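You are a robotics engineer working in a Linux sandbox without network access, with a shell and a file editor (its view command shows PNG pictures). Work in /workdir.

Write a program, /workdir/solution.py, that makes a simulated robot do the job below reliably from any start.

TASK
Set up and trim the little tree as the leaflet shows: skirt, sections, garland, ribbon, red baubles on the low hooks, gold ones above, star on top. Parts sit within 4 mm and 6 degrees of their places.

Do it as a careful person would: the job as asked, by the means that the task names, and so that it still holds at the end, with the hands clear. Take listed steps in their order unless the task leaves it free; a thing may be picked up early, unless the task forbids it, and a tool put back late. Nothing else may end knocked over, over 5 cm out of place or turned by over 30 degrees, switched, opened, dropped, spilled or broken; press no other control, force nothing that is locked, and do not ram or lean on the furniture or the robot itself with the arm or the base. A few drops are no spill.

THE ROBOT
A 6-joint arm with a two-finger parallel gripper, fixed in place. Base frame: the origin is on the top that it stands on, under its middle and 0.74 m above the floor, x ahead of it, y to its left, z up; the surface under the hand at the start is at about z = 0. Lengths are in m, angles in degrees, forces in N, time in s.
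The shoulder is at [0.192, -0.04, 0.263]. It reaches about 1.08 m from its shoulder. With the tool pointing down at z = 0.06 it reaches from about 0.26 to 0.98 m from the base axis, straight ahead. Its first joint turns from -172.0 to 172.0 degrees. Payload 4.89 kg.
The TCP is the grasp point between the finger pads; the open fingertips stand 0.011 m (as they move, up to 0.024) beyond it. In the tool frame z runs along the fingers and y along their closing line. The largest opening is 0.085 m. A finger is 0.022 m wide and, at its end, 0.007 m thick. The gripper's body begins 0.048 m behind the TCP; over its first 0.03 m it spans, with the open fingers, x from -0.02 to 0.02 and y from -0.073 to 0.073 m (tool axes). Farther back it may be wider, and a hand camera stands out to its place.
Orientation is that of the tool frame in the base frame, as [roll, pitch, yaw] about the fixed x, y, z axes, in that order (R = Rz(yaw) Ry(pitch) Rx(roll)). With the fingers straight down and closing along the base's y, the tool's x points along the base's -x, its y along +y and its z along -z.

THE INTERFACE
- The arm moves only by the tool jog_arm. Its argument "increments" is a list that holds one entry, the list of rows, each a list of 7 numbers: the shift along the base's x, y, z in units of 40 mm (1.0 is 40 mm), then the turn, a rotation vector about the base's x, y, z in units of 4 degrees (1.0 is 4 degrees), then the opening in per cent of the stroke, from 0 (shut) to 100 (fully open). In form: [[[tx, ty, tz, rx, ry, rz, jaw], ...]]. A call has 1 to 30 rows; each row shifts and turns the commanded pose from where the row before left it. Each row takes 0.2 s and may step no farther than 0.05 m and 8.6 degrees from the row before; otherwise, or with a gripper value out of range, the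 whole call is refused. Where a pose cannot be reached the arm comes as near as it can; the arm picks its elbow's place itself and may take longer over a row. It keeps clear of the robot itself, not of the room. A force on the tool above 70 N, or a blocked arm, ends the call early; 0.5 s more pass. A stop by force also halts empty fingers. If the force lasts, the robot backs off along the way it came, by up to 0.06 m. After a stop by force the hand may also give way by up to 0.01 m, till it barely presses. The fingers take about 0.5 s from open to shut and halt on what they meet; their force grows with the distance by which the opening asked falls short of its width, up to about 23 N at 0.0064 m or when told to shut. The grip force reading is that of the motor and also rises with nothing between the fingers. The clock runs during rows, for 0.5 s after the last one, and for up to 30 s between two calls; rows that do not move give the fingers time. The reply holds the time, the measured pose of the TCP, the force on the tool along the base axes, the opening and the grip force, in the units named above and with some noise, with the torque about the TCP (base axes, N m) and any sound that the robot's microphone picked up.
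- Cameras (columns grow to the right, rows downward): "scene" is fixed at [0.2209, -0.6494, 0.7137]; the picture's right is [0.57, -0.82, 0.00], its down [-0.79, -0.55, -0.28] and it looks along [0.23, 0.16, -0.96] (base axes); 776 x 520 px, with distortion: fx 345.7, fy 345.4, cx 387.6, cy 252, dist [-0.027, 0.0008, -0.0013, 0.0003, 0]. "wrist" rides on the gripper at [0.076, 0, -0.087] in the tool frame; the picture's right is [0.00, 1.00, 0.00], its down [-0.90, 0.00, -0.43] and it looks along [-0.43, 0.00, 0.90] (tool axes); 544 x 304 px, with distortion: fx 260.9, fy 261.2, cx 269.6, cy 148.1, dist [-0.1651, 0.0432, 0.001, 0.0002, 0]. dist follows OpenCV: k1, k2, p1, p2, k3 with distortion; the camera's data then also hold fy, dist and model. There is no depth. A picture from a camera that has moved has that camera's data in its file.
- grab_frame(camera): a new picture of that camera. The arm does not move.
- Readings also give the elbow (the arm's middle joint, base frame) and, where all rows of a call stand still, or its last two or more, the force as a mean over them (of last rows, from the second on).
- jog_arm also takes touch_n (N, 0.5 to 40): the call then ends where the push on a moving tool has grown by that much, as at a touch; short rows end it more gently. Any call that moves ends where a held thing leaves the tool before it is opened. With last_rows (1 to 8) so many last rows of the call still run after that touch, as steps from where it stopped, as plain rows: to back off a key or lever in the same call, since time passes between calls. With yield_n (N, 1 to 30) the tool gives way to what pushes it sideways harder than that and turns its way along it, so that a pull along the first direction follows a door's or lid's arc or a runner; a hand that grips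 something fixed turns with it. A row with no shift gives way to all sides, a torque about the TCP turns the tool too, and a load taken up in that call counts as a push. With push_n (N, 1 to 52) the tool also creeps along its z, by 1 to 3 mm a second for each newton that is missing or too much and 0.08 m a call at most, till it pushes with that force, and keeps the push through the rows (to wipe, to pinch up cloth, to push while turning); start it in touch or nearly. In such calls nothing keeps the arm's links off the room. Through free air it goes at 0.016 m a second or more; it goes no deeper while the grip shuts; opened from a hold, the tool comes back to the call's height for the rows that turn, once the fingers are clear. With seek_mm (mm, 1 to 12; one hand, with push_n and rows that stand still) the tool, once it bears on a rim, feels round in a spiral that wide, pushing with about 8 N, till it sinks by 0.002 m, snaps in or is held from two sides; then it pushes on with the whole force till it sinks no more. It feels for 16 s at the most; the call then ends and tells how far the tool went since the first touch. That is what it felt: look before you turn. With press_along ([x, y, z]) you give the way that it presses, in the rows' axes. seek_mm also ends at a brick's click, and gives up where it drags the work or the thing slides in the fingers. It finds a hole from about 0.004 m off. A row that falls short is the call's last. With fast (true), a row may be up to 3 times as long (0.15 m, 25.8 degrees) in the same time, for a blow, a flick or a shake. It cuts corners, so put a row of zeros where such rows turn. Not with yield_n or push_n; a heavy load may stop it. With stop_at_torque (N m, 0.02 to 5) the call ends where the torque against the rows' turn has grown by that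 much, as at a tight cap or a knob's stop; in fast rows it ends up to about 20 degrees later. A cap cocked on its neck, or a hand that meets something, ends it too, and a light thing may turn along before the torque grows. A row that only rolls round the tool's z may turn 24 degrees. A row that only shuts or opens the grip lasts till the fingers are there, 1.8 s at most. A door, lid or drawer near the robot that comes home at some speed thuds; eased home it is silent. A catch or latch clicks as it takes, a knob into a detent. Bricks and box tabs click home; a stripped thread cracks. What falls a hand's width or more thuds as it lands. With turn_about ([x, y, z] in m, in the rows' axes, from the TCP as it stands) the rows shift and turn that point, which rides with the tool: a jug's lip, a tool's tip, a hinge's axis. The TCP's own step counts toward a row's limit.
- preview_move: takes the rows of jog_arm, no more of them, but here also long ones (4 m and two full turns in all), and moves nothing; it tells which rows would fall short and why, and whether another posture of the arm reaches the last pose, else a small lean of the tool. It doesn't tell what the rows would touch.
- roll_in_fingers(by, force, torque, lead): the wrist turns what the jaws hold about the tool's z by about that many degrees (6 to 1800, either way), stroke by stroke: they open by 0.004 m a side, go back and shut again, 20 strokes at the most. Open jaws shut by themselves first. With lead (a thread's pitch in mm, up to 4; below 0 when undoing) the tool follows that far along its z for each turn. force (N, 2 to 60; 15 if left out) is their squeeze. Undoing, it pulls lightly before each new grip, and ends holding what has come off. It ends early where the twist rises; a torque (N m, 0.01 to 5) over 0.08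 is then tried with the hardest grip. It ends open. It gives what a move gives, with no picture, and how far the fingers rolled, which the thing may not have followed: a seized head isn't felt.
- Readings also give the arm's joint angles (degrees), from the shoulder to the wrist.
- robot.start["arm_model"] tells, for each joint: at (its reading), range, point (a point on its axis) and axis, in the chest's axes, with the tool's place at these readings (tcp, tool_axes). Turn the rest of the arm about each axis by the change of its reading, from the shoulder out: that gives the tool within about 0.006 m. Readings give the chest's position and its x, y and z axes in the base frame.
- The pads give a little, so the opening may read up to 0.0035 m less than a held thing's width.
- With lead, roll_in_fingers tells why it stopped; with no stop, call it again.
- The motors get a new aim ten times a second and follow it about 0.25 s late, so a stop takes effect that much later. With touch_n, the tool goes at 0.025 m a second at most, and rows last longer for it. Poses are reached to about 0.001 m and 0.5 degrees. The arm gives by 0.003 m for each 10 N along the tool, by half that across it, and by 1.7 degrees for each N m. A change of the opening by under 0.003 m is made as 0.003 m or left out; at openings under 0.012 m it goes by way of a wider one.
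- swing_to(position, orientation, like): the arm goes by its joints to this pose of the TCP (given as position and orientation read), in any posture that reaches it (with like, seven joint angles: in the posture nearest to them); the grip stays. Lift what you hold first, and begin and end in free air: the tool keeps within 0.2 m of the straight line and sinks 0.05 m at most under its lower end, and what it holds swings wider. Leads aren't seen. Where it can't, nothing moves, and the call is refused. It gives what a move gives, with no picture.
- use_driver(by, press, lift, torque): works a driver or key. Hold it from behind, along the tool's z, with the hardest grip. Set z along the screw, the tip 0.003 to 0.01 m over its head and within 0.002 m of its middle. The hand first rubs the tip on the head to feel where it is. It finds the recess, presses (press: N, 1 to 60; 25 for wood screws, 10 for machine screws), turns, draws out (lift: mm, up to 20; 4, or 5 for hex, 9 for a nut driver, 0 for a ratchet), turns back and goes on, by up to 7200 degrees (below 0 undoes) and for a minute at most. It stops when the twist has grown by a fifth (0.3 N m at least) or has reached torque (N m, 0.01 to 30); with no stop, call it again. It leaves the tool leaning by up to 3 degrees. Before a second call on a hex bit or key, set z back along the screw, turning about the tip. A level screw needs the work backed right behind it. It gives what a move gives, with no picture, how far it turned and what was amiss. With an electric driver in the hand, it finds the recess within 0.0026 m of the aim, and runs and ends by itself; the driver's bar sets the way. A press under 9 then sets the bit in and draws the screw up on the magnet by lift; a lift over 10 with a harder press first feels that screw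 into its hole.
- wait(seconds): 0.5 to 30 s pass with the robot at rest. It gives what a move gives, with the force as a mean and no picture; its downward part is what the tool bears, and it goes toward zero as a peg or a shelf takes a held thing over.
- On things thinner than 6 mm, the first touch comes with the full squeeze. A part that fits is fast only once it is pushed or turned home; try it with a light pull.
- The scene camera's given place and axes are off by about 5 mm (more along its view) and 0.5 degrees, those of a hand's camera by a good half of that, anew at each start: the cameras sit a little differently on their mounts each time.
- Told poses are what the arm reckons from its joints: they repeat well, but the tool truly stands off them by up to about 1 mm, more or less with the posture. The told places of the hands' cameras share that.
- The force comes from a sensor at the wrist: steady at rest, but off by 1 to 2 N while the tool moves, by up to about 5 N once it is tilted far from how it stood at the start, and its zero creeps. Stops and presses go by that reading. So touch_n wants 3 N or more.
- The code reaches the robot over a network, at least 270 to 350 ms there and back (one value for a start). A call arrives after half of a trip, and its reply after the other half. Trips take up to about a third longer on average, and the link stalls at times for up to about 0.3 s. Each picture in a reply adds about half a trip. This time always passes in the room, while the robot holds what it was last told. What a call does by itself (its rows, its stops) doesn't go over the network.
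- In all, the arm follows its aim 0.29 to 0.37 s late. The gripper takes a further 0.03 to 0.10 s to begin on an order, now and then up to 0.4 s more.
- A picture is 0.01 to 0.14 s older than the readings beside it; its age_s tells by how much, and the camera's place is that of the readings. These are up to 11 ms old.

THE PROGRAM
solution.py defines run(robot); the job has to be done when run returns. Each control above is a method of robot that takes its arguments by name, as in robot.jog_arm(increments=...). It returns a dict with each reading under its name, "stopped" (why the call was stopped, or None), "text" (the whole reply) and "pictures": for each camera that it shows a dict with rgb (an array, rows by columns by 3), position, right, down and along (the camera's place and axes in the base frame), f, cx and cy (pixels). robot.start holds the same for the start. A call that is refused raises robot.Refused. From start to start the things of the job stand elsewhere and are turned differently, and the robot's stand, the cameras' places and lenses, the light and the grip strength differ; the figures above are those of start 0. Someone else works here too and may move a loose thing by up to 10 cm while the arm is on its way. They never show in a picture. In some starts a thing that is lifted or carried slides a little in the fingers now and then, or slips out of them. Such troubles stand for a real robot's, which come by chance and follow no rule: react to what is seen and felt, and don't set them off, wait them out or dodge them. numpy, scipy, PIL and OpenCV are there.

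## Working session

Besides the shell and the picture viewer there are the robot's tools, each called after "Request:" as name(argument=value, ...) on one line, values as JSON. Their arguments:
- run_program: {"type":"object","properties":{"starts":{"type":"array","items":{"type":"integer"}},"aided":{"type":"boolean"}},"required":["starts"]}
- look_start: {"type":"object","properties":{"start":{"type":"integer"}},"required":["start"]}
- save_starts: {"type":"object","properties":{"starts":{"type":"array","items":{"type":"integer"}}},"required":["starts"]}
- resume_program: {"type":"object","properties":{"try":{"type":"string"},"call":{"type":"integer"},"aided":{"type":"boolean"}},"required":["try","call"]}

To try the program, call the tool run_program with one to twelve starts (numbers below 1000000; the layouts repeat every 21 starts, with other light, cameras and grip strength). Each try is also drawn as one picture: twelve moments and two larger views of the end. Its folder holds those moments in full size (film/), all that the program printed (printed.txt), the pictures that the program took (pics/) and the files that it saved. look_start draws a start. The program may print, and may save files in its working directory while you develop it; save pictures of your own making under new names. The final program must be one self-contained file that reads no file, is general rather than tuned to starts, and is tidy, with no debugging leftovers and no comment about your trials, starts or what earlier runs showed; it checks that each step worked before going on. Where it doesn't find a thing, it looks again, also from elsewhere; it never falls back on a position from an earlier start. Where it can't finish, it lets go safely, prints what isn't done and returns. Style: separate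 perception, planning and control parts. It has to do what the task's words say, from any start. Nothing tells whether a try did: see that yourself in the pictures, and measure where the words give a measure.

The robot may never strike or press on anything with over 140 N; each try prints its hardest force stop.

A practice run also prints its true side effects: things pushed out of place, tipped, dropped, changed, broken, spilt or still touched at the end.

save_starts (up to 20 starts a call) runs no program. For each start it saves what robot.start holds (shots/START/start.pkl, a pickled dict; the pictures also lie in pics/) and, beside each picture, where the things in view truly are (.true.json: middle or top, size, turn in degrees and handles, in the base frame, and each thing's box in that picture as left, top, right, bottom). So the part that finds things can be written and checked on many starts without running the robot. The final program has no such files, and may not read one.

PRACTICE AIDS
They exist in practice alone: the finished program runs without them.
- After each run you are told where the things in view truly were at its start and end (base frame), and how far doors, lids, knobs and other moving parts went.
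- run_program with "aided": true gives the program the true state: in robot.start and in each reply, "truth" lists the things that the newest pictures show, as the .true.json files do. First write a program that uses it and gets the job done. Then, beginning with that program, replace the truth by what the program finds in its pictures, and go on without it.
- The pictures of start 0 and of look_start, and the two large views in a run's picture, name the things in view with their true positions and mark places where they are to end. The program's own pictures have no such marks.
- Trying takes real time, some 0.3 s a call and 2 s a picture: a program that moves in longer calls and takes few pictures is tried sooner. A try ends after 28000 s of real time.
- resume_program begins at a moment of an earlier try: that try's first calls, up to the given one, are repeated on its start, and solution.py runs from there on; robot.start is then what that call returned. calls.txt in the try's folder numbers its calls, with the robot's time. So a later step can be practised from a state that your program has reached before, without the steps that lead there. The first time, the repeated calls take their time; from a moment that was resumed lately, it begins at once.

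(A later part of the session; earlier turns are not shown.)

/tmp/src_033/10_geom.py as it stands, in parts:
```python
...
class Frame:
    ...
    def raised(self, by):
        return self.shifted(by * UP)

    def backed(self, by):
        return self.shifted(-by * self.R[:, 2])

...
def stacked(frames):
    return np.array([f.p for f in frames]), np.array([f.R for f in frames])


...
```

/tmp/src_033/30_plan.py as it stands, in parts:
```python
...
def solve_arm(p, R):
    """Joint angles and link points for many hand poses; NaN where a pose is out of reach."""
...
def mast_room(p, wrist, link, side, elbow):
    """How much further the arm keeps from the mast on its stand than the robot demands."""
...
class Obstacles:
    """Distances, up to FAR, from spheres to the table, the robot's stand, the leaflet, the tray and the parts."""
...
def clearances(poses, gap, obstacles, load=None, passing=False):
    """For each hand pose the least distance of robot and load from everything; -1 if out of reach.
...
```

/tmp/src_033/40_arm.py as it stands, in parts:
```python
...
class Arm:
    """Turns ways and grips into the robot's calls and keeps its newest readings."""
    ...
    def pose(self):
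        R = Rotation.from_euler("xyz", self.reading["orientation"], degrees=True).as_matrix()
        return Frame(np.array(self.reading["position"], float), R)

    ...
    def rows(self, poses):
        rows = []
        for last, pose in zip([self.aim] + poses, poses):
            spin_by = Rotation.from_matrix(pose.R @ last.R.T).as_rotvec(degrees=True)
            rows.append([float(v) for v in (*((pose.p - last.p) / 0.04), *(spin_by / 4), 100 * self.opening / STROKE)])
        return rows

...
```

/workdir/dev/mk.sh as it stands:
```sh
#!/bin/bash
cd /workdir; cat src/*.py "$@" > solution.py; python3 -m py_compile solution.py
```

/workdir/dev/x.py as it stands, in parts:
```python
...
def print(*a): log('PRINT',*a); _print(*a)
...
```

Request:
run_program(starts=[56,61,48,55,51,46,49,43], aided=true)

```text
start 56: the program ran to its end; ended at 882 s after 810 calls; force stops 0; side effects: none; picture: runs/033_start56/film.png
truly, at the start (base frame, m): little tree stand middle [0.287, -0.516, 0.047], turned 98.0 degrees; mini red bauble middle [0.261, -0.399, 0.034], turned 88.0 degrees; mini red bauble middle [0.262, -0.353, 0.034], turned 88.0 degrees; large tree section middle [0.341, -0.907, 0.047], turned 97.0 degrees; mini red bauble middle [0.264, -0.307, 0.034], turned 88.0 degrees; mini red bauble middle [0.265, -0.261, 0.034], turned 88.0 degrees; small tree section middle [0.46, -0.059, 0.05], turned 82.0 degrees; mini gold bauble middle [0.215, -0.398, 0.034], turned 88.0 degrees; mini gold bauble middle [0.216, -0.352, 0.034], turned 88.0 degrees; wired bead garland middle [0.224, -0.665, 0.005], turned 86.0 degrees; mini gold bauble middle [0.218, -0.306, 0.034], turned 88.0 degrees; mini gold bauble middle [0.219, -0.26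, 0.034], turned 88.0 degrees; middle tree section middle [0.425, -0.285, 0.044], turned 90.0 degrees; wired ribbon hoop middle [0.253, -0.069, 0.009], turned 72.0 degrees; star topper middle [0.244, -0.21, 0.049], turned 88.0 degrees; little tree skirt middle [0.453, -0.66, 0.022], turned 91.0 degrees
truly, at the end (base frame, m): mini red bauble middle [0.35, -0.341, 0.01], turned 99.0 degrees; large tree section middle [0.287, -0.516, 0.117], turned 110.0 degrees; mini red bauble middle [0.173, -0.557, 0.051], turned 111.0 degrees; mini red bauble middle [0.449, -0.658, 0.011], turned -3.0 degrees; small tree section middle [0.287, -0.516, 0.262], turned 74.0 degrees; mini gold bauble middle [0.215, -0.398, 0.034], turned 88.0 degrees; mini gold bauble middle [0.216, -0.352, 0.034], turned 88.0 degrees; wired bead garland middle [0.288, -0.515, 0.11], turned 76.0 degrees; mini gold bauble middle [0.218, -0.306, 0.034], turned 88.0 degrees; mini gold bauble middle [0.219, -0.26, 0.034], turned 88.0 degrees; middle tree section middle [0.287, -0.516, 0.188], turned 110.0 degrees; wired ribbon hoop middle [0.287, -0.516, 0.184], turned 179.0 degrees; star topper middle [0.244, -0.211, 0.049], turned 88.0 degrees; little tree skirt middle [0.286, -0.514, 0.023], turned 97.0 degrees; bauble holder middle [0.241, -0.307, 0.014], turned 88.0 degrees
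Trouble: the red bauble 2 slipped out of the fingers.
Trouble: the red bauble 4 slipped out of the fingers.
Trouble: the hand was held up on its way.
Trouble: there is no place to look from.
Trouble: there is no place to look from.
Trouble: there is no place to look from.
Trouble: there is no place to look from.
Trouble: there is no place to look from.
Trouble: there is no place to look from.
Trouble: there is no place to look from.
Trouble: there is no place to look from.
Trouble: there is no place to look from.
Trouble: there is no place to look from.
Trouble: there is no place to look from.
Trouble: there is no place to look from.
Giving up: the same step keeps failing.
Not in place: red bauble 1, red bauble 2, red bauble 4, gold bauble 1, gold bauble 2, gold bauble 3, gold bauble 4, star.

start 61: the program ran to its end; ended at 3078 s after 1456 calls; force stops 0; side effects: none; picture: runs/033_start61/film.png
truly, at the start (base frame, m): little tree stand middle [0.312, -0.466, 0.047], turned 89.0 degrees; large tree section middle [0.353, -0.92, 0.047], turned 110.0 degrees; mini red bauble middle [0.215, -0.284, 0.034], turned 92.0 degrees; mini red bauble middle [0.213, -0.238, 0.034], turned 92.0 degrees; small tree section middle [0.468, -0.058, 0.05], turned 104.0 degrees; wired bead garland middle [0.213, -0.661, 0.005], turned 92.0 degrees; mini gold bauble middle [0.169, -0.285, 0.034], turned 92.0 degrees; mini gold bauble middle [0.167, -0.239, 0.034], turned 92.0 degrees; middle tree section middle [0.436, -0.28, 0.044], turned 91.0 degrees; wired ribbon hoop middle [0.285, -0.048, 0.009], turned 109.0 degrees; star topper middle [0.189, -0.188, 0.049], turned 92.0 degrees; little tree skirt middle [0.39, -0.66, 0.022], turned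 86.0 degrees; bauble holder middle [0.192, -0.284, 0.014], turned 92.0 degrees
truly, at the end (base frame, m): mini red bauble middle [0.272, -0.353, 0.051], turned -160.0 degrees; large tree section middle [0.312, -0.467, 0.117], turned 110.0 degrees; mini red bauble middle [0.199, -0.507, 0.051], turned -70.0 degrees; mini red bauble middle [0.426, -0.426, 0.051], turned 110.0 degrees; small tree section middle [0.312, -0.467, 0.262], turned 103.0 degrees; mini gold bauble middle [0.402, -0.434, 0.125], turned -70.0 degrees; mini gold bauble middle [0.28, -0.376, 0.125], turned -160.0 degrees; wired bead garland middle [0.312, -0.467, 0.11], turned 97.0 degrees; mini gold bauble middle [0.222, -0.498, 0.125], turned -70.0 degrees; mini gold bauble middle [0.344, -0.556, 0.125], turned 19.0 degrees; middle tree section middle [0.312, -0.466, 0.188], turned 110.0 degrees; wired ribbon hoop middle [0.312, -0.466, 0.184], turned 113.0 degrees; star topper middle [0.312, -0.466, 0.333], turned -71.0 degrees; little tree skirt middle [0.312, -0.466, 0.023], turned 93.0 degrees
Trouble: the ribbon slipped out of the fingers.
Trouble: the hand was held up on its way.
Trouble: the gold bauble 1 cannot be made out.
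Trouble: the gold bauble 1 cannot be made out.
Trouble: the gold bauble 1 cannot be made out.
Trouble: the gold bauble 1 cannot be made out.
Trouble: the gold bauble 1 cannot be made out.
Trouble: the gold bauble 1 cannot be made out.
Trouble: the gold bauble 1 cannot be made out.
Trouble: the gold bauble 1 cannot be made out.
Trouble: the gold bauble 1 cannot be made out.
Trouble: the gold bauble 1 cannot be made out.
The tree is set up and trimmed.

start 48: the program ran to its end; ended at 1223 s after 550 calls; force stops 0; side effects: none; picture: runs/033_start48/film.png
truly, at the start (base frame, m): little tree stand middle [0.376, -0.493, 0.047], turned 108.0 degrees; mini red bauble middle [0.193, -0.439, 0.034], turned 83.0 degrees; mini red bauble middle [0.199, -0.393, 0.034], turned 83.0 degrees; large tree section middle [0.278, -0.919, 0.047], turned 76.0 degrees; mini red bauble middle [0.205, -0.347, 0.034], turned 83.0 degrees; mini red bauble middle [0.211, -0.302, 0.034], turned 83.0 degrees; small tree section middle [0.461, -0.059, 0.05], turned 81.0 degrees; mini gold bauble middle [0.148, -0.433, 0.034], turned 83.0 degrees; mini gold bauble middle [0.154, -0.387, 0.034], turned 83.0 degrees; wired bead garland middle [0.207, -0.656, 0.005], turned 91.0 degrees; mini gold bauble middle [0.16, -0.341, 0.034], turned 83.0 degrees; mini gold bauble middle [0.165, -0.296, 0.034], turned 83.0 degrees; middle tree section middle [0.412, -0.275, 0.044], turned 95.0 degrees; wired ribbon hoop middle [0.239, -0.039, 0.009], turned 93.0 degrees; star topper middle [0.195, -0.249, 0.049], turned 83.0 degrees; little tree skirt middle [0.417, -0.667, 0.022], turned 86.0 degrees
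truly, at the end (base frame, m): mini red bauble middle [0.255, -0.493, 0.051], turned -88.0 degrees; mini red bauble middle [0.376, -0.373, 0.051], turned -179.0 degrees; large tree section middle [0.376, -0.493, 0.117], turned 90.0 degrees; mini red bauble middle [0.496, -0.494, 0.051], turned 91.0 degrees; mini red bauble middle [0.376, -0.614, 0.051], turned -1.0 degrees; small tree section middle [0.376, -0.493, 0.262], turned 85.0 degrees; mini gold bauble middle [0.378, -0.398, 0.125], turned 178.0 degrees; mini gold bauble middle [0.471, -0.495, 0.125], turned -93.0 degrees; wired bead garland middle [0.376, -0.494, 0.109], turned -165.0 degrees; mini gold bauble middle [0.374, -0.588, 0.125], turned -2.0 degrees; mini gold bauble middle [0.28, -0.491, 0.125], turned 89.0 degrees; middle tree section middle [0.376, -0.493, 0.188], turned 89.0 degrees; wired ribbon hoop middle [0.376, -0.495, 0.184], turned -115.0 degrees; star topper middle [0.375, -0.492, 0.333], turned -91.0 degrees; little tree skirt middle [0.377, -0.493, 0.023], turned 87.0 degrees
Trouble: the gold bauble 2 slipped out of the fingers.
The tree is set up and trimmed.

start 55: the program ran to its end; ended at 1393 s after 622 calls; force stops 0; side effects: none; picture: runs/033_start55/film.png
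truly, at the start (base frame, m): little tree stand middle [0.281, -0.496, 0.047], turned 66.0 degrees; mini red bauble middle [0.196, -0.348, 0.034], turned 72.0 degrees; mini red bauble middle [0.21, -0.304, 0.034], turned 72.0 degrees; large tree section middle [0.37, -0.919, 0.047], turned 87.0 degrees; mini red bauble middle [0.224, -0.26, 0.034], turned 72.0 degrees; mini red bauble middle [0.238, -0.216, 0.034], turned 72.0 degrees; small tree section middle [0.459, -0.058, 0.05], turned 104.0 degrees; mini gold bauble middle [0.152, -0.334, 0.034], turned 72.0 degrees; mini gold bauble middle [0.166, -0.29, 0.034], turned 72.0 degrees; wired bead garland middle [0.23, -0.681, 0.005], turned 81.0 degrees; mini gold bauble middle [0.18, -0.246, 0.034], turned 72.0 degrees; mini gold bauble middle [0.194, -0.202, 0.034], turned 72.0 degrees; middle tree section middle [0.431, -0.29, 0.044], turned 90.0 degrees; wired ribbon hoop middle [0.202, -0.036, 0.009], turned 65.0 degrees; star topper middle [0.231, -0.161, 0.049], turned 72.0 degrees; little tree skirt middle [0.435, -0.675, 0.022], turned 90.0 degrees
truly, at the end (base frame, m): mini red bauble middle [0.359, -0.587, 0.051], turned 41.0 degrees; mini red bauble middle [0.373, -0.419, 0.051], turned 130.0 degrees; large tree section middle [0.281, -0.496, 0.117], turned 130.0 degrees; mini red bauble middle [0.203, -0.405, 0.051], turned -140.0 degrees; small tree section middle [0.282, -0.497, 0.262], turned 109.0 degrees; mini gold bauble middle [0.152, -0.334, 0.034], turned 72.0 degrees; mini gold bauble middle [0.166, -0.29, 0.034], turned 72.0 degrees; wired bead garland middle [0.282, -0.496, 0.11], turned -179.0 degrees; mini gold bauble middle [0.18, -0.246, 0.034], turned 72.0 degrees; mini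 gold bauble middle [0.194, -0.202, 0.034], turned 72.0 degrees; middle tree section middle [0.281, -0.496, 0.188], turned 131.0 degrees; wired ribbon hoop middle [0.281, -0.496, 0.184], turned 123.0 degrees; star topper middle [0.231, -0.162, 0.049], turned 72.0 degrees; little tree skirt middle [0.28, -0.495, 0.023], turned 88.0 degrees
Trouble: the hand was held up on its way.
Trouble: the hand met something on its way to the red bauble 3.
Trouble: the hand met something on its way to the red bauble 3.
Trouble: the hand met something on its way to the red bauble 3.
Trouble: the hand met something on its way to the red bauble 3.
Trouble: the hand met something on its way to the red bauble 3.
Trouble: the hand met something on its way to the red bauble 3.
Trouble: the hand met something on its way to the red bauble 3.
Trouble: the hand met something on its way to the red bauble 3.
Trouble: the hand met something on its way to the red bauble 3.
Trouble: the hand met something on its way to the red bauble 3.
Trouble: the hand met something on its way to the red bauble 3.
Trouble: the hand met something on its way to the red bauble 3.
Giving up: the same step keeps failing.
Not in place: red bauble 3, gold bauble 1, gold bauble 2, gold bauble 3, gold bauble 4, star.

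start 51: the program ran to its end; ended at 2663 s after 1213 calls; force stops 0; side effects: none; picture: runs/033_start51/film.png
truly, at the start (base frame, m): little tree stand middle [0.292, -0.491, 0.047], turned 113.0 degrees; mini red bauble middle [0.21, -0.36, 0.034], turned 96.0 degrees; mini red bauble middle [0.205, -0.314, 0.034], turned 96.0 degrees; large tree section middle [0.296, -0.923, 0.047], turned 109.0 degrees; mini red bauble middle [0.2, -0.268, 0.034], turned 96.0 degrees; mini red bauble middle [0.196, -0.223, 0.034], turned 96.0 degrees; small tree section middle [0.449, -0.056, 0.05], turned 96.0 degrees; mini gold bauble middle [0.165, -0.365, 0.034], turned 96.0 degrees; mini gold bauble middle [0.16, -0.319, 0.034], turned 96.0 degrees; wired bead garland middle [0.222, -0.662, 0.005], turned 91.0 degrees; mini gold bauble middle [0.155, -0.273, 0.034], turned 96.0 degrees; mini gold bauble middle [0.15, -0.228, 0.034], turned 96.0 degrees; middle tree section middle [0.405, -0.273, 0.044], turned 86.0 degrees; wired ribbon hoop middle [0.187, -0.064, 0.009], turned 93.0 degrees; star topper middle [0.167, -0.175, 0.049], turned 96.0 degrees; little tree skirt middle [0.43, -0.671, 0.022], turned 89.0 degrees
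truly, at the end (base frame, m): mini red bauble middle [0.409, -0.462, 0.051], turned 104.0 degrees; large tree section middle [0.292, -0.491, 0.117], turned 104.0 degrees; mini red bauble middle [0.175, -0.521, 0.051], turned -76.0 degrees; mini red bauble middle [0.262, -0.374, 0.051], turned -166.0 degrees; small tree section middle [0.292, -0.491, 0.262], turned 121.0 degrees; mini gold bauble middle [0.199, -0.515, 0.125], turned -76.0 degrees; mini gold bauble middle [0.268, -0.399, 0.125], turned -166.0 degrees; wired bead garland middle [0.291, -0.491, 0.109], turned 91.0 degrees; mini gold bauble middle [0.385, -0.467, 0.125], turned 105.0 degrees; middle tree section middle [0.292, -0.491, 0.188], turned 104.0 degrees; wired ribbon hoop middle [0.291, -0.492, 0.184], turned -12.0 degrees; star topper middle [0.292, -0.491, 0.333], turned 13.0 degrees; little tree skirt middle [0.293, -0.493, 0.023], turned 93.0 degrees
Trouble: the hand was held up on its way.
Trouble: the hand was held up on its way.
Trouble: the red bauble 4 cannot be made out.
Trouble: the red bauble 4 cannot be made out.
Trouble: the red bauble 4 cannot be made out.
Trouble: the red bauble 4 cannot be made out.
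Trouble: the red bauble 4 cannot be made out.
Trouble: the red bauble 4 cannot be made out.
Trouble: the red bauble 4 cannot be made out.
Trouble: the gold bauble 3 is not in its place.
The tree is set up and trimmed.

start 46: the program ran to its end; ended at 973 s after 452 calls; force stops 0; side effects: none; picture: runs/033_start46/film.png
truly, at the start (base frame, m): little tree stand middle [0.373, -0.485, 0.047], turned 88.0 degrees; large tree section middle [0.324, -0.923, 0.047], turned 113.0 degrees; small tree section middle [0.456, -0.065, 0.05], turned 93.0 degrees; wired bead garland middle [0.217, -0.652, 0.005], turned 93.0 degrees; middle tree section middle [0.432, -0.27, 0.044], turned 92.0 degrees; wired ribbon hoop middle [0.303, -0.048, 0.009], turned 94.0 degrees; star topper middle [0.237, -0.177, 0.049], turned 68.0 degrees; little tree skirt middle [0.421, -0.642, 0.022], turned 90.0 degrees; bauble holder middle [0.201, -0.266, 0.014], turned 68.0 degrees
truly, at the end (base frame, m): mini red bauble middle [0.486, -0.527, 0.051], turned 70.0 degrees; large tree section middle [0.373, -0.486, 0.117], turned 70.0 degrees; mini red bauble middle [0.415, -0.373, 0.051], turned 160.0 degrees; mini red bauble middle [0.26, -0.444, 0.051], turned -111.0 degrees; small tree section middle [0.373, -0.486, 0.262], turned 93.0 degrees; mini gold bauble middle [0.284, -0.454, 0.125], turned -110.0 degrees; wired bead garland middle [0.373, -0.486, 0.11], turned 88.0 degrees; mini gold bauble middle [0.463, -0.518, 0.125], turned 70.0 degrees; mini gold bauble middle [0.405, -0.396, 0.125], turned 161.0 degrees; middle tree section middle [0.373, -0.486, 0.188], turned 70.0 degrees; wired ribbon hoop middle [0.371, -0.485, 0.184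], turned 175.0 degrees; star topper middle [0.373, -0.486, 0.333], turned 70.0 degrees; little tree skirt middle [0.373, -0.485, 0.023], turned 82.0 degrees
The tree is set up and trimmed.

start 49: the program ran to its end; ended at 967 s after 464 calls; force stops 0; side effects: none; picture: runs/033_start49/film.png
truly, at the start (base frame, m): little tree stand middle [0.361, -0.493, 0.047], turned 69.0 degrees; mini red bauble middle [0.156, -0.339, 0.034], turned 74.0 degrees; large tree section middle [0.326, -0.925, 0.047], turned 82.0 degrees; mini red bauble middle [0.169, -0.295, 0.034], turned 74.0 degrees; mini red bauble middle [0.181, -0.251, 0.034], turned 74.0 degrees; small tree section middle [0.464, -0.044, 0.05], turned 97.0 degrees; mini gold bauble middle [0.099, -0.37, 0.034], turned 74.0 degrees; mini gold bauble middle [0.112, -0.326, 0.034], turned 74.0 degrees; wired bead garland middle [0.233, -0.674, 0.005], turned 79.0 degrees; mini gold bauble middle [0.124, -0.282, 0.034], turned 74.0 degrees; mini gold bauble middle [0.137, -0.238, 0.034], turned 74.0 degrees; middle tree section middle [0.43, -0.285, 0.044], turned 87.0 degrees; wired ribbon hoop middle [0.303, -0.013, 0.009], turned 86.0 degrees; star topper middle [0.173, -0.196, 0.049], turned 74.0 degrees; little tree skirt middle [0.444, -0.668, 0.022], turned 85.0 degrees; bauble holder middle [0.146, -0.288, 0.014], turned 74.0 degrees
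truly, at the end (base frame, m): mini red bauble middle [0.241, -0.493, 0.051], turned -87.0 degrees; mini red bauble middle [0.482, -0.492, 0.051], turned 89.0 degrees; large tree section middle [0.361, -0.493, 0.117], turned 90.0 degrees; mini red bauble middle [0.361, -0.372, 0.051], turned -180.0 degrees; small tree section middle [0.361, -0.493, 0.262], turned 97.0 degrees; mini gold bauble middle [0.457, -0.491, 0.125], turned 92.0 degrees; mini gold bauble middle [0.359, -0.398, 0.125], turned -178.0 degrees; wired bead garland middle [0.361, -0.492, 0.11], turned -10.0 degrees; mini gold bauble middle [0.266, -0.495, 0.125], turned -89.0 degrees; middle tree section middle [0.361, -0.493, 0.188], turned 91.0 degrees; wired ribbon hoop middle [0.362, -0.491, 0.184], turned -72.0 degrees; star topper middle [0.362, -0.493, 0.333], turned -88.0 degrees; little tree skirt middle [0.36, -0.493, 0.023], turned 93.0 degrees
The tree is set up and trimmed.

start 43: the program ran to its end; ended at 1207 s after 589 calls; force stops 0; side effects: none; picture: runs/033_start43/film.png
truly, at the start (base frame, m): little tree stand middle [0.313, -0.498, 0.047], turned 68.0 degrees; mini red bauble middle [0.255, -0.326, 0.034], turned 88.0 degrees; mini red bauble middle [0.257, -0.281, 0.034], turned 88.0 degrees; large tree section middle [0.304, -0.911, 0.047], turned 99.0 degrees; mini red bauble middle [0.259, -0.235, 0.034], turned 88.0 degrees; mini red bauble middle [0.26, -0.189, 0.034], turned 88.0 degrees; small tree section middle [0.456, -0.054, 0.05], turned 88.0 degrees; mini gold bauble middle [0.209, -0.325, 0.034], turned 88.0 degrees; mini gold bauble middle [0.211, -0.279, 0.034], turned 88.0 degrees; wired bead garland middle [0.231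, -0.659, 0.005], turned 91.0 degrees; mini gold bauble middle [0.213, -0.233, 0.034], turned 88.0 degrees; mini gold bauble middle [0.214, -0.187, 0.034], turned 88.0 degrees; middle tree section middle [0.43, -0.266, 0.044], turned 90.0 degrees; wired ribbon hoop middle [0.293, -0.023, 0.009], turned 82.0 degrees; star topper middle [0.239, -0.138, 0.049], turned 88.0 degrees; little tree skirt middle [0.408, -0.669, 0.022], turned 91.0 degrees
truly, at the end (base frame, m): mini red bauble middle [0.195, -0.519, 0.051], turned 101.0 degrees; mini red bauble middle [0.432, -0.476, 0.051], turned 100.0 degrees; large tree section middle [0.314, -0.498, 0.117], turned 100.0 degrees; mini red bauble middle [0.335, -0.617, 0.051], turned 11.0 degrees; mini red bauble middle [0.292, -0.38, 0.051], turned -170.0 degrees; small tree section middle [0.313, -0.498, 0.262], turned 93.0 degrees; mini gold bauble middle [0.407, -0.482, 0.125], turned 99.0 degrees; mini gold bauble middle [0.329, -0.592, 0.125], turned 10.0 degrees; wired bead garland middle [0.313, -0.497, 0.11], turned 87.0 degrees; mini gold bauble middle [0.219, -0.513, 0.125], turned -81.0 degrees; mini gold bauble middle [0.298, -0.404, 0.125], turned -170.0 degrees; middle tree section middle [0.313, -0.498, 0.188], turned 99.0 degrees; wired ribbon hoop middle [0.313, -0.497, 0.184], turned 71.0 degrees; star topper middle [0.313, -0.497, 0.333], turned -170.0 degrees; little tree skirt middle [0.314, -0.499, 0.023], turned 84.0 degrees; bauble holder middle [0.233, -0.251, 0.014], turned 88.0 degrees
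Trouble: there is no way to carry the gold bauble 2.
Trouble: there is no way to carry the gold bauble 1.
Trouble: there is no way to carry the gold bauble 3.
Trouble: the hand met something on its way to the gold bauble 3.
The tree is set up and trimmed.
```

```bash
cd /workdir; for s in 56 61 55 51; do echo "## $s"; grep -B4 -A3 "held up" runs/033_start$s/log.txt | cut -c1-190 | sed 's/  */ /g'; done
```

```text
## 56
 # p074_red_take_gauge t 656.9 hand [ 0.293 -0.376 0.048] [-144. -67. 2.]
 fix red OK 0.63/47 [ 0.2795 -0.3882 0.0231] yaw 89.6 tilt 5.9 err -1 -1 -2 y1 tilt 6/6 change [-1.7 0.1 0.2] [-4.1 3.3 1.4]
 # p075_red_bring_gauge t 661.0 hand [ 0.442 -0.45 0.066] [-111. -66. -13.]
 fix red OK 0.69/49 [ 0.4316 -0.4651 0.0411] yaw 110.2 tilt 0.2 err -0 -1 -2 y0 tilt 0/1 change [-0.2 -0.2 0. ] [-0.2 -0.1 0.3]
PRINT Trouble: the hand was held up on its way.
 jog {'touch_n': 10} t 671.9 [0.4362, -0.4255, 0.074] left [ 0.1 -0.1 33.5] F [-1.6, -0.5, -1.8] gap 0.0372 None
 !! preview refused [ 0.242 -0.517 0.392]
 !! preview refused [ 0.242 -0.517 0.392]
## 61
 fix gold OK 0.64/49 [ 0.1545 -0.3899 0.0244] yaw 93.5 tilt 5.6 err -0 1 -1 y0 tilt 6/6 change [ 2.6 -0. 0.2] [ 4.4 -3.2 1.9]
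 !! preview refused [ 0.441 -0.407 0.14 ]
 # p089_gold_bring_gauge t 854.0 hand [ 0.442 -0.407 0.14 ] [-108. -66. -12.]
 fix gold OK 0.62/47 [ 0.4339 -0.4189 0.1133] yaw -69.0 tilt 4.2 err -2 -2 -4 y0 tilt 4/4 change [-3.1 3. -1. ] [3.9 0.8 1.6]
PRINT Trouble: the hand was held up on its way.
 jog {'touch_n': 10} t 865.6 [0.418, -0.4089, 0.1299] left [ 0.2 0.1 38.2] F [-0.7, 1.0, -1.1] gap 0.0367 None
 # p090_gold_build_check_tree t 879.4 hand [ 0.266 -0.466 0.393] [ -0. -20. 0.]
 # p091_gold_build_check_tree t 886.8 hand [ 0.357 -0.466 0.392] [-180. -20. -0.]
## 55
 # p051_red_take_gauge t 479.5 hand [ 0.237 -0.27 0.069] [-32. 27. 2.]
 fix red OK 0.76/53 [ 0.2291 -0.2669 0.0362] yaw 74.0 tilt 3.3 err -2 -1 -1 y2 tilt 3/3 change [-1.4 2.9 0.2] [2.4 2.6 1.2]
 # p052_red_bring_gauge t 491.0 hand [ 0.179 -0.375 0.073] [115. 26. 1.]
 fix red OK 0.68/46 [ 0.1825 -0.3792 0.0417] yaw -140.7 tilt 5.7 err 1 -2 -1 y0 tilt 6/4 change [-0.4 -1.8 1.8] [-3.2 3.7 -1.5]
PRINT Trouble: the hand was held up on its way.
 jog {'touch_n': 10} t 503.0 [0.1919, -0.3721, 0.1039] left [ 0.2 0.1 39.2] F [-0.5, -1.2, 0.7] gap 0.0368 None
 # p053_red_build_check_tree t 508.6 hand [ 0.236 -0.497 0.392] [ 0. -20. 0.]
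 # p054_red_build_check_tree t 516.0 hand [ 0.325 -0.497 0.392] [180. -20. 0.]
## 51
 !! preview refused [ 0.239 -0.336 0.072]
 !! preview refused [ 0.239 -0.336 0.072]
 # p064_red_bring_gauge t 599.2 hand [ 0.239 -0.333 0.073] [77. 41. -2.]
 fix red OK 0.68/50 [ 0.2353 -0.3445 0.041 ] yaw -162.9 tilt 2.9 err -1 -3 -1 y1 tilt 3/3 change [ 0.1 -0.8 -0.7] [-0.4 0.4 -0.7]
PRINT Trouble: the hand was held up on its way.
 jog {'touch_n': 10} t 608.2 [0.2537, -0.3375, 0.0855] left [0.2 0.4 0.1] F [0.7, 0.1, 0.0] gap 0.0281 None
 jog {'touch_n': 5} t 618.5 [0.2067, -0.2255, 0.038] left [ -0.1 -0.1 -38. ] F [-1.6, -0.1, 0.3] gap 0.0281 stopped in row 23: the force on the tool changed by as much as was ask
 # p065_red_build_check_tree t 627.8 hand [ 0.247 -0.492 0.392] [ -0. -20. 0.]
--
 !! preview refused [ 0.248 -0.337 0.072]
 !! preview refused [ 0.248 -0.337 0.072]
 # p073_red_bring_gauge t 694.1 hand [ 0.248 -0.336 0.073] [-92. -44. -12.]
 fix red OK 0.73/41 [ 0.2435 -0.3442 0.0396] yaw -163.5 tilt 3.8 err -4 0 -1 y-1 tilt 4/10 change [-0.5 -1.3 -1.2] [-0.2 1.8 -2. ]
PRINT Trouble: the hand was held up on its way.
 jog {'touch_n': 10} t 703.0 [0.2682, -0.3399, 0.0903] left [ 1. -0.3 -0.6] F [0.6, -0.1, -0.1] gap 0.0281 None
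 jog {'touch_n': 5} t 713.3 [0.1975, -0.2246, 0.0401] left [ 0. 0. -40.1] F [-0.7, -0.8, 0.0] gap 0.0281 stopped in row 23: the force on the tool changed by as much as was ask
 # p074_red_build_check_tree t 724.8 hand [ 0.246 -0.491 0.392] [ 0. -20. 0.]
```

```bash
cd /workdir; awk '$2>660 && $2<673' runs/033_start56/calls.txt; echo; awk '$2>490 && $2<504' runs/033_start55/calls.txt; echo;  awk '$2>598 && $2<609' runs/033_start51/calls.txt; cat > /tmp/e.py <<'E'

def run(robot):
    arm=Arm(robot)
    np.set_printoptions(precision=3,suppress=True,linewidth=200)
    t=robot.start['text']; print('\n'.join(l for l in t.split('\n') if not l.startswith(('chest','moment','grasp','elbow')))[:700])
    for name,g in (('here',arm.pose),('up',arm.pose.raised(0.02)),('back',arm.pose.backed(0.02)),('fwd',arm.pose.backed(-0.02))):
        a,links=solve_arm(*stacked([g]))
        print(name,a,mast_room(g.p[None],*links),clearances([g],0.037,Obstacles([])),robot.preview_move(increments=[arm.rows([g])])['text'][:250])
E
dev/mk.sh /tmp/e.py
```

```text
309 661.0 s jog_arm
310 661.4 s grab_frame
311 665.4 s jog_arm
312 666.5 s jog_arm
313 669.0 s jog_arm
314 670.3 s wait
315 671.9 s jog_arm
316 672.5 s preview_move
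317 672.9 s preview_move

222 491.0 s jog_arm
223 491.4 s grab_frame
224 495.7 s jog_arm
225 497.3 s jog_arm
226 500.5 s jog_arm
227 501.8 s wait
228 503.0 s jog_arm
229 503.4 s preview_move

277 599.2 s wait
278 599.7 s grab_frame
279 604.1 s jog_arm
280 605.5 s wait
281 608.2 s jog_arm
282 608.6 s preview_move
```

```bash
cd /workdir; wc -l src/*.py; cat /tmp/e.py; ls runs | tail -20
```

```text
    18 src/00_head.py
   253 src/10_geom.py
   229 src/20_view.py
    79 src/22_outlines.py
   198 src/24_find.py
    37 src/26_leaflet.py
   150 src/28_scene.py
   290 src/30_plan.py
   290 src/35_grips.py
    96 src/40_arm.py
   269 src/50_worker.py
   231 src/55_job.py
  2140 total

def run(robot):
    arm=Arm(robot)
    np.set_printoptions(precision=3,suppress=True,linewidth=200)
    t=robot.start['text']; print('\n'.join(l for l in t.split('\n') if not l.startswith(('chest','moment','grasp','elbow')))[:700])
    for name,g in (('here',arm.pose),('up',arm.pose.raised(0.02)),('back',arm.pose.backed(0.02)),('fwd',arm.pose.backed(-0.02))):
        a,links=solve_arm(*stacked([g]))
        print(name,a,mast_room(g.p[None],*links),clearances([g],0.037,Obstacles([])),robot.preview_move(increments=[arm.rows([g])])['text'][:250])
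029_start30
029_start35
029_start37
029_start38
030_start35
031_start35
032_start30
032_start35
032_start37
032_start39
032_start40
032_start42
033_start43
033_start46
033_start48
033_start49
033_start51
033_start55
033_start56
033_start61
```

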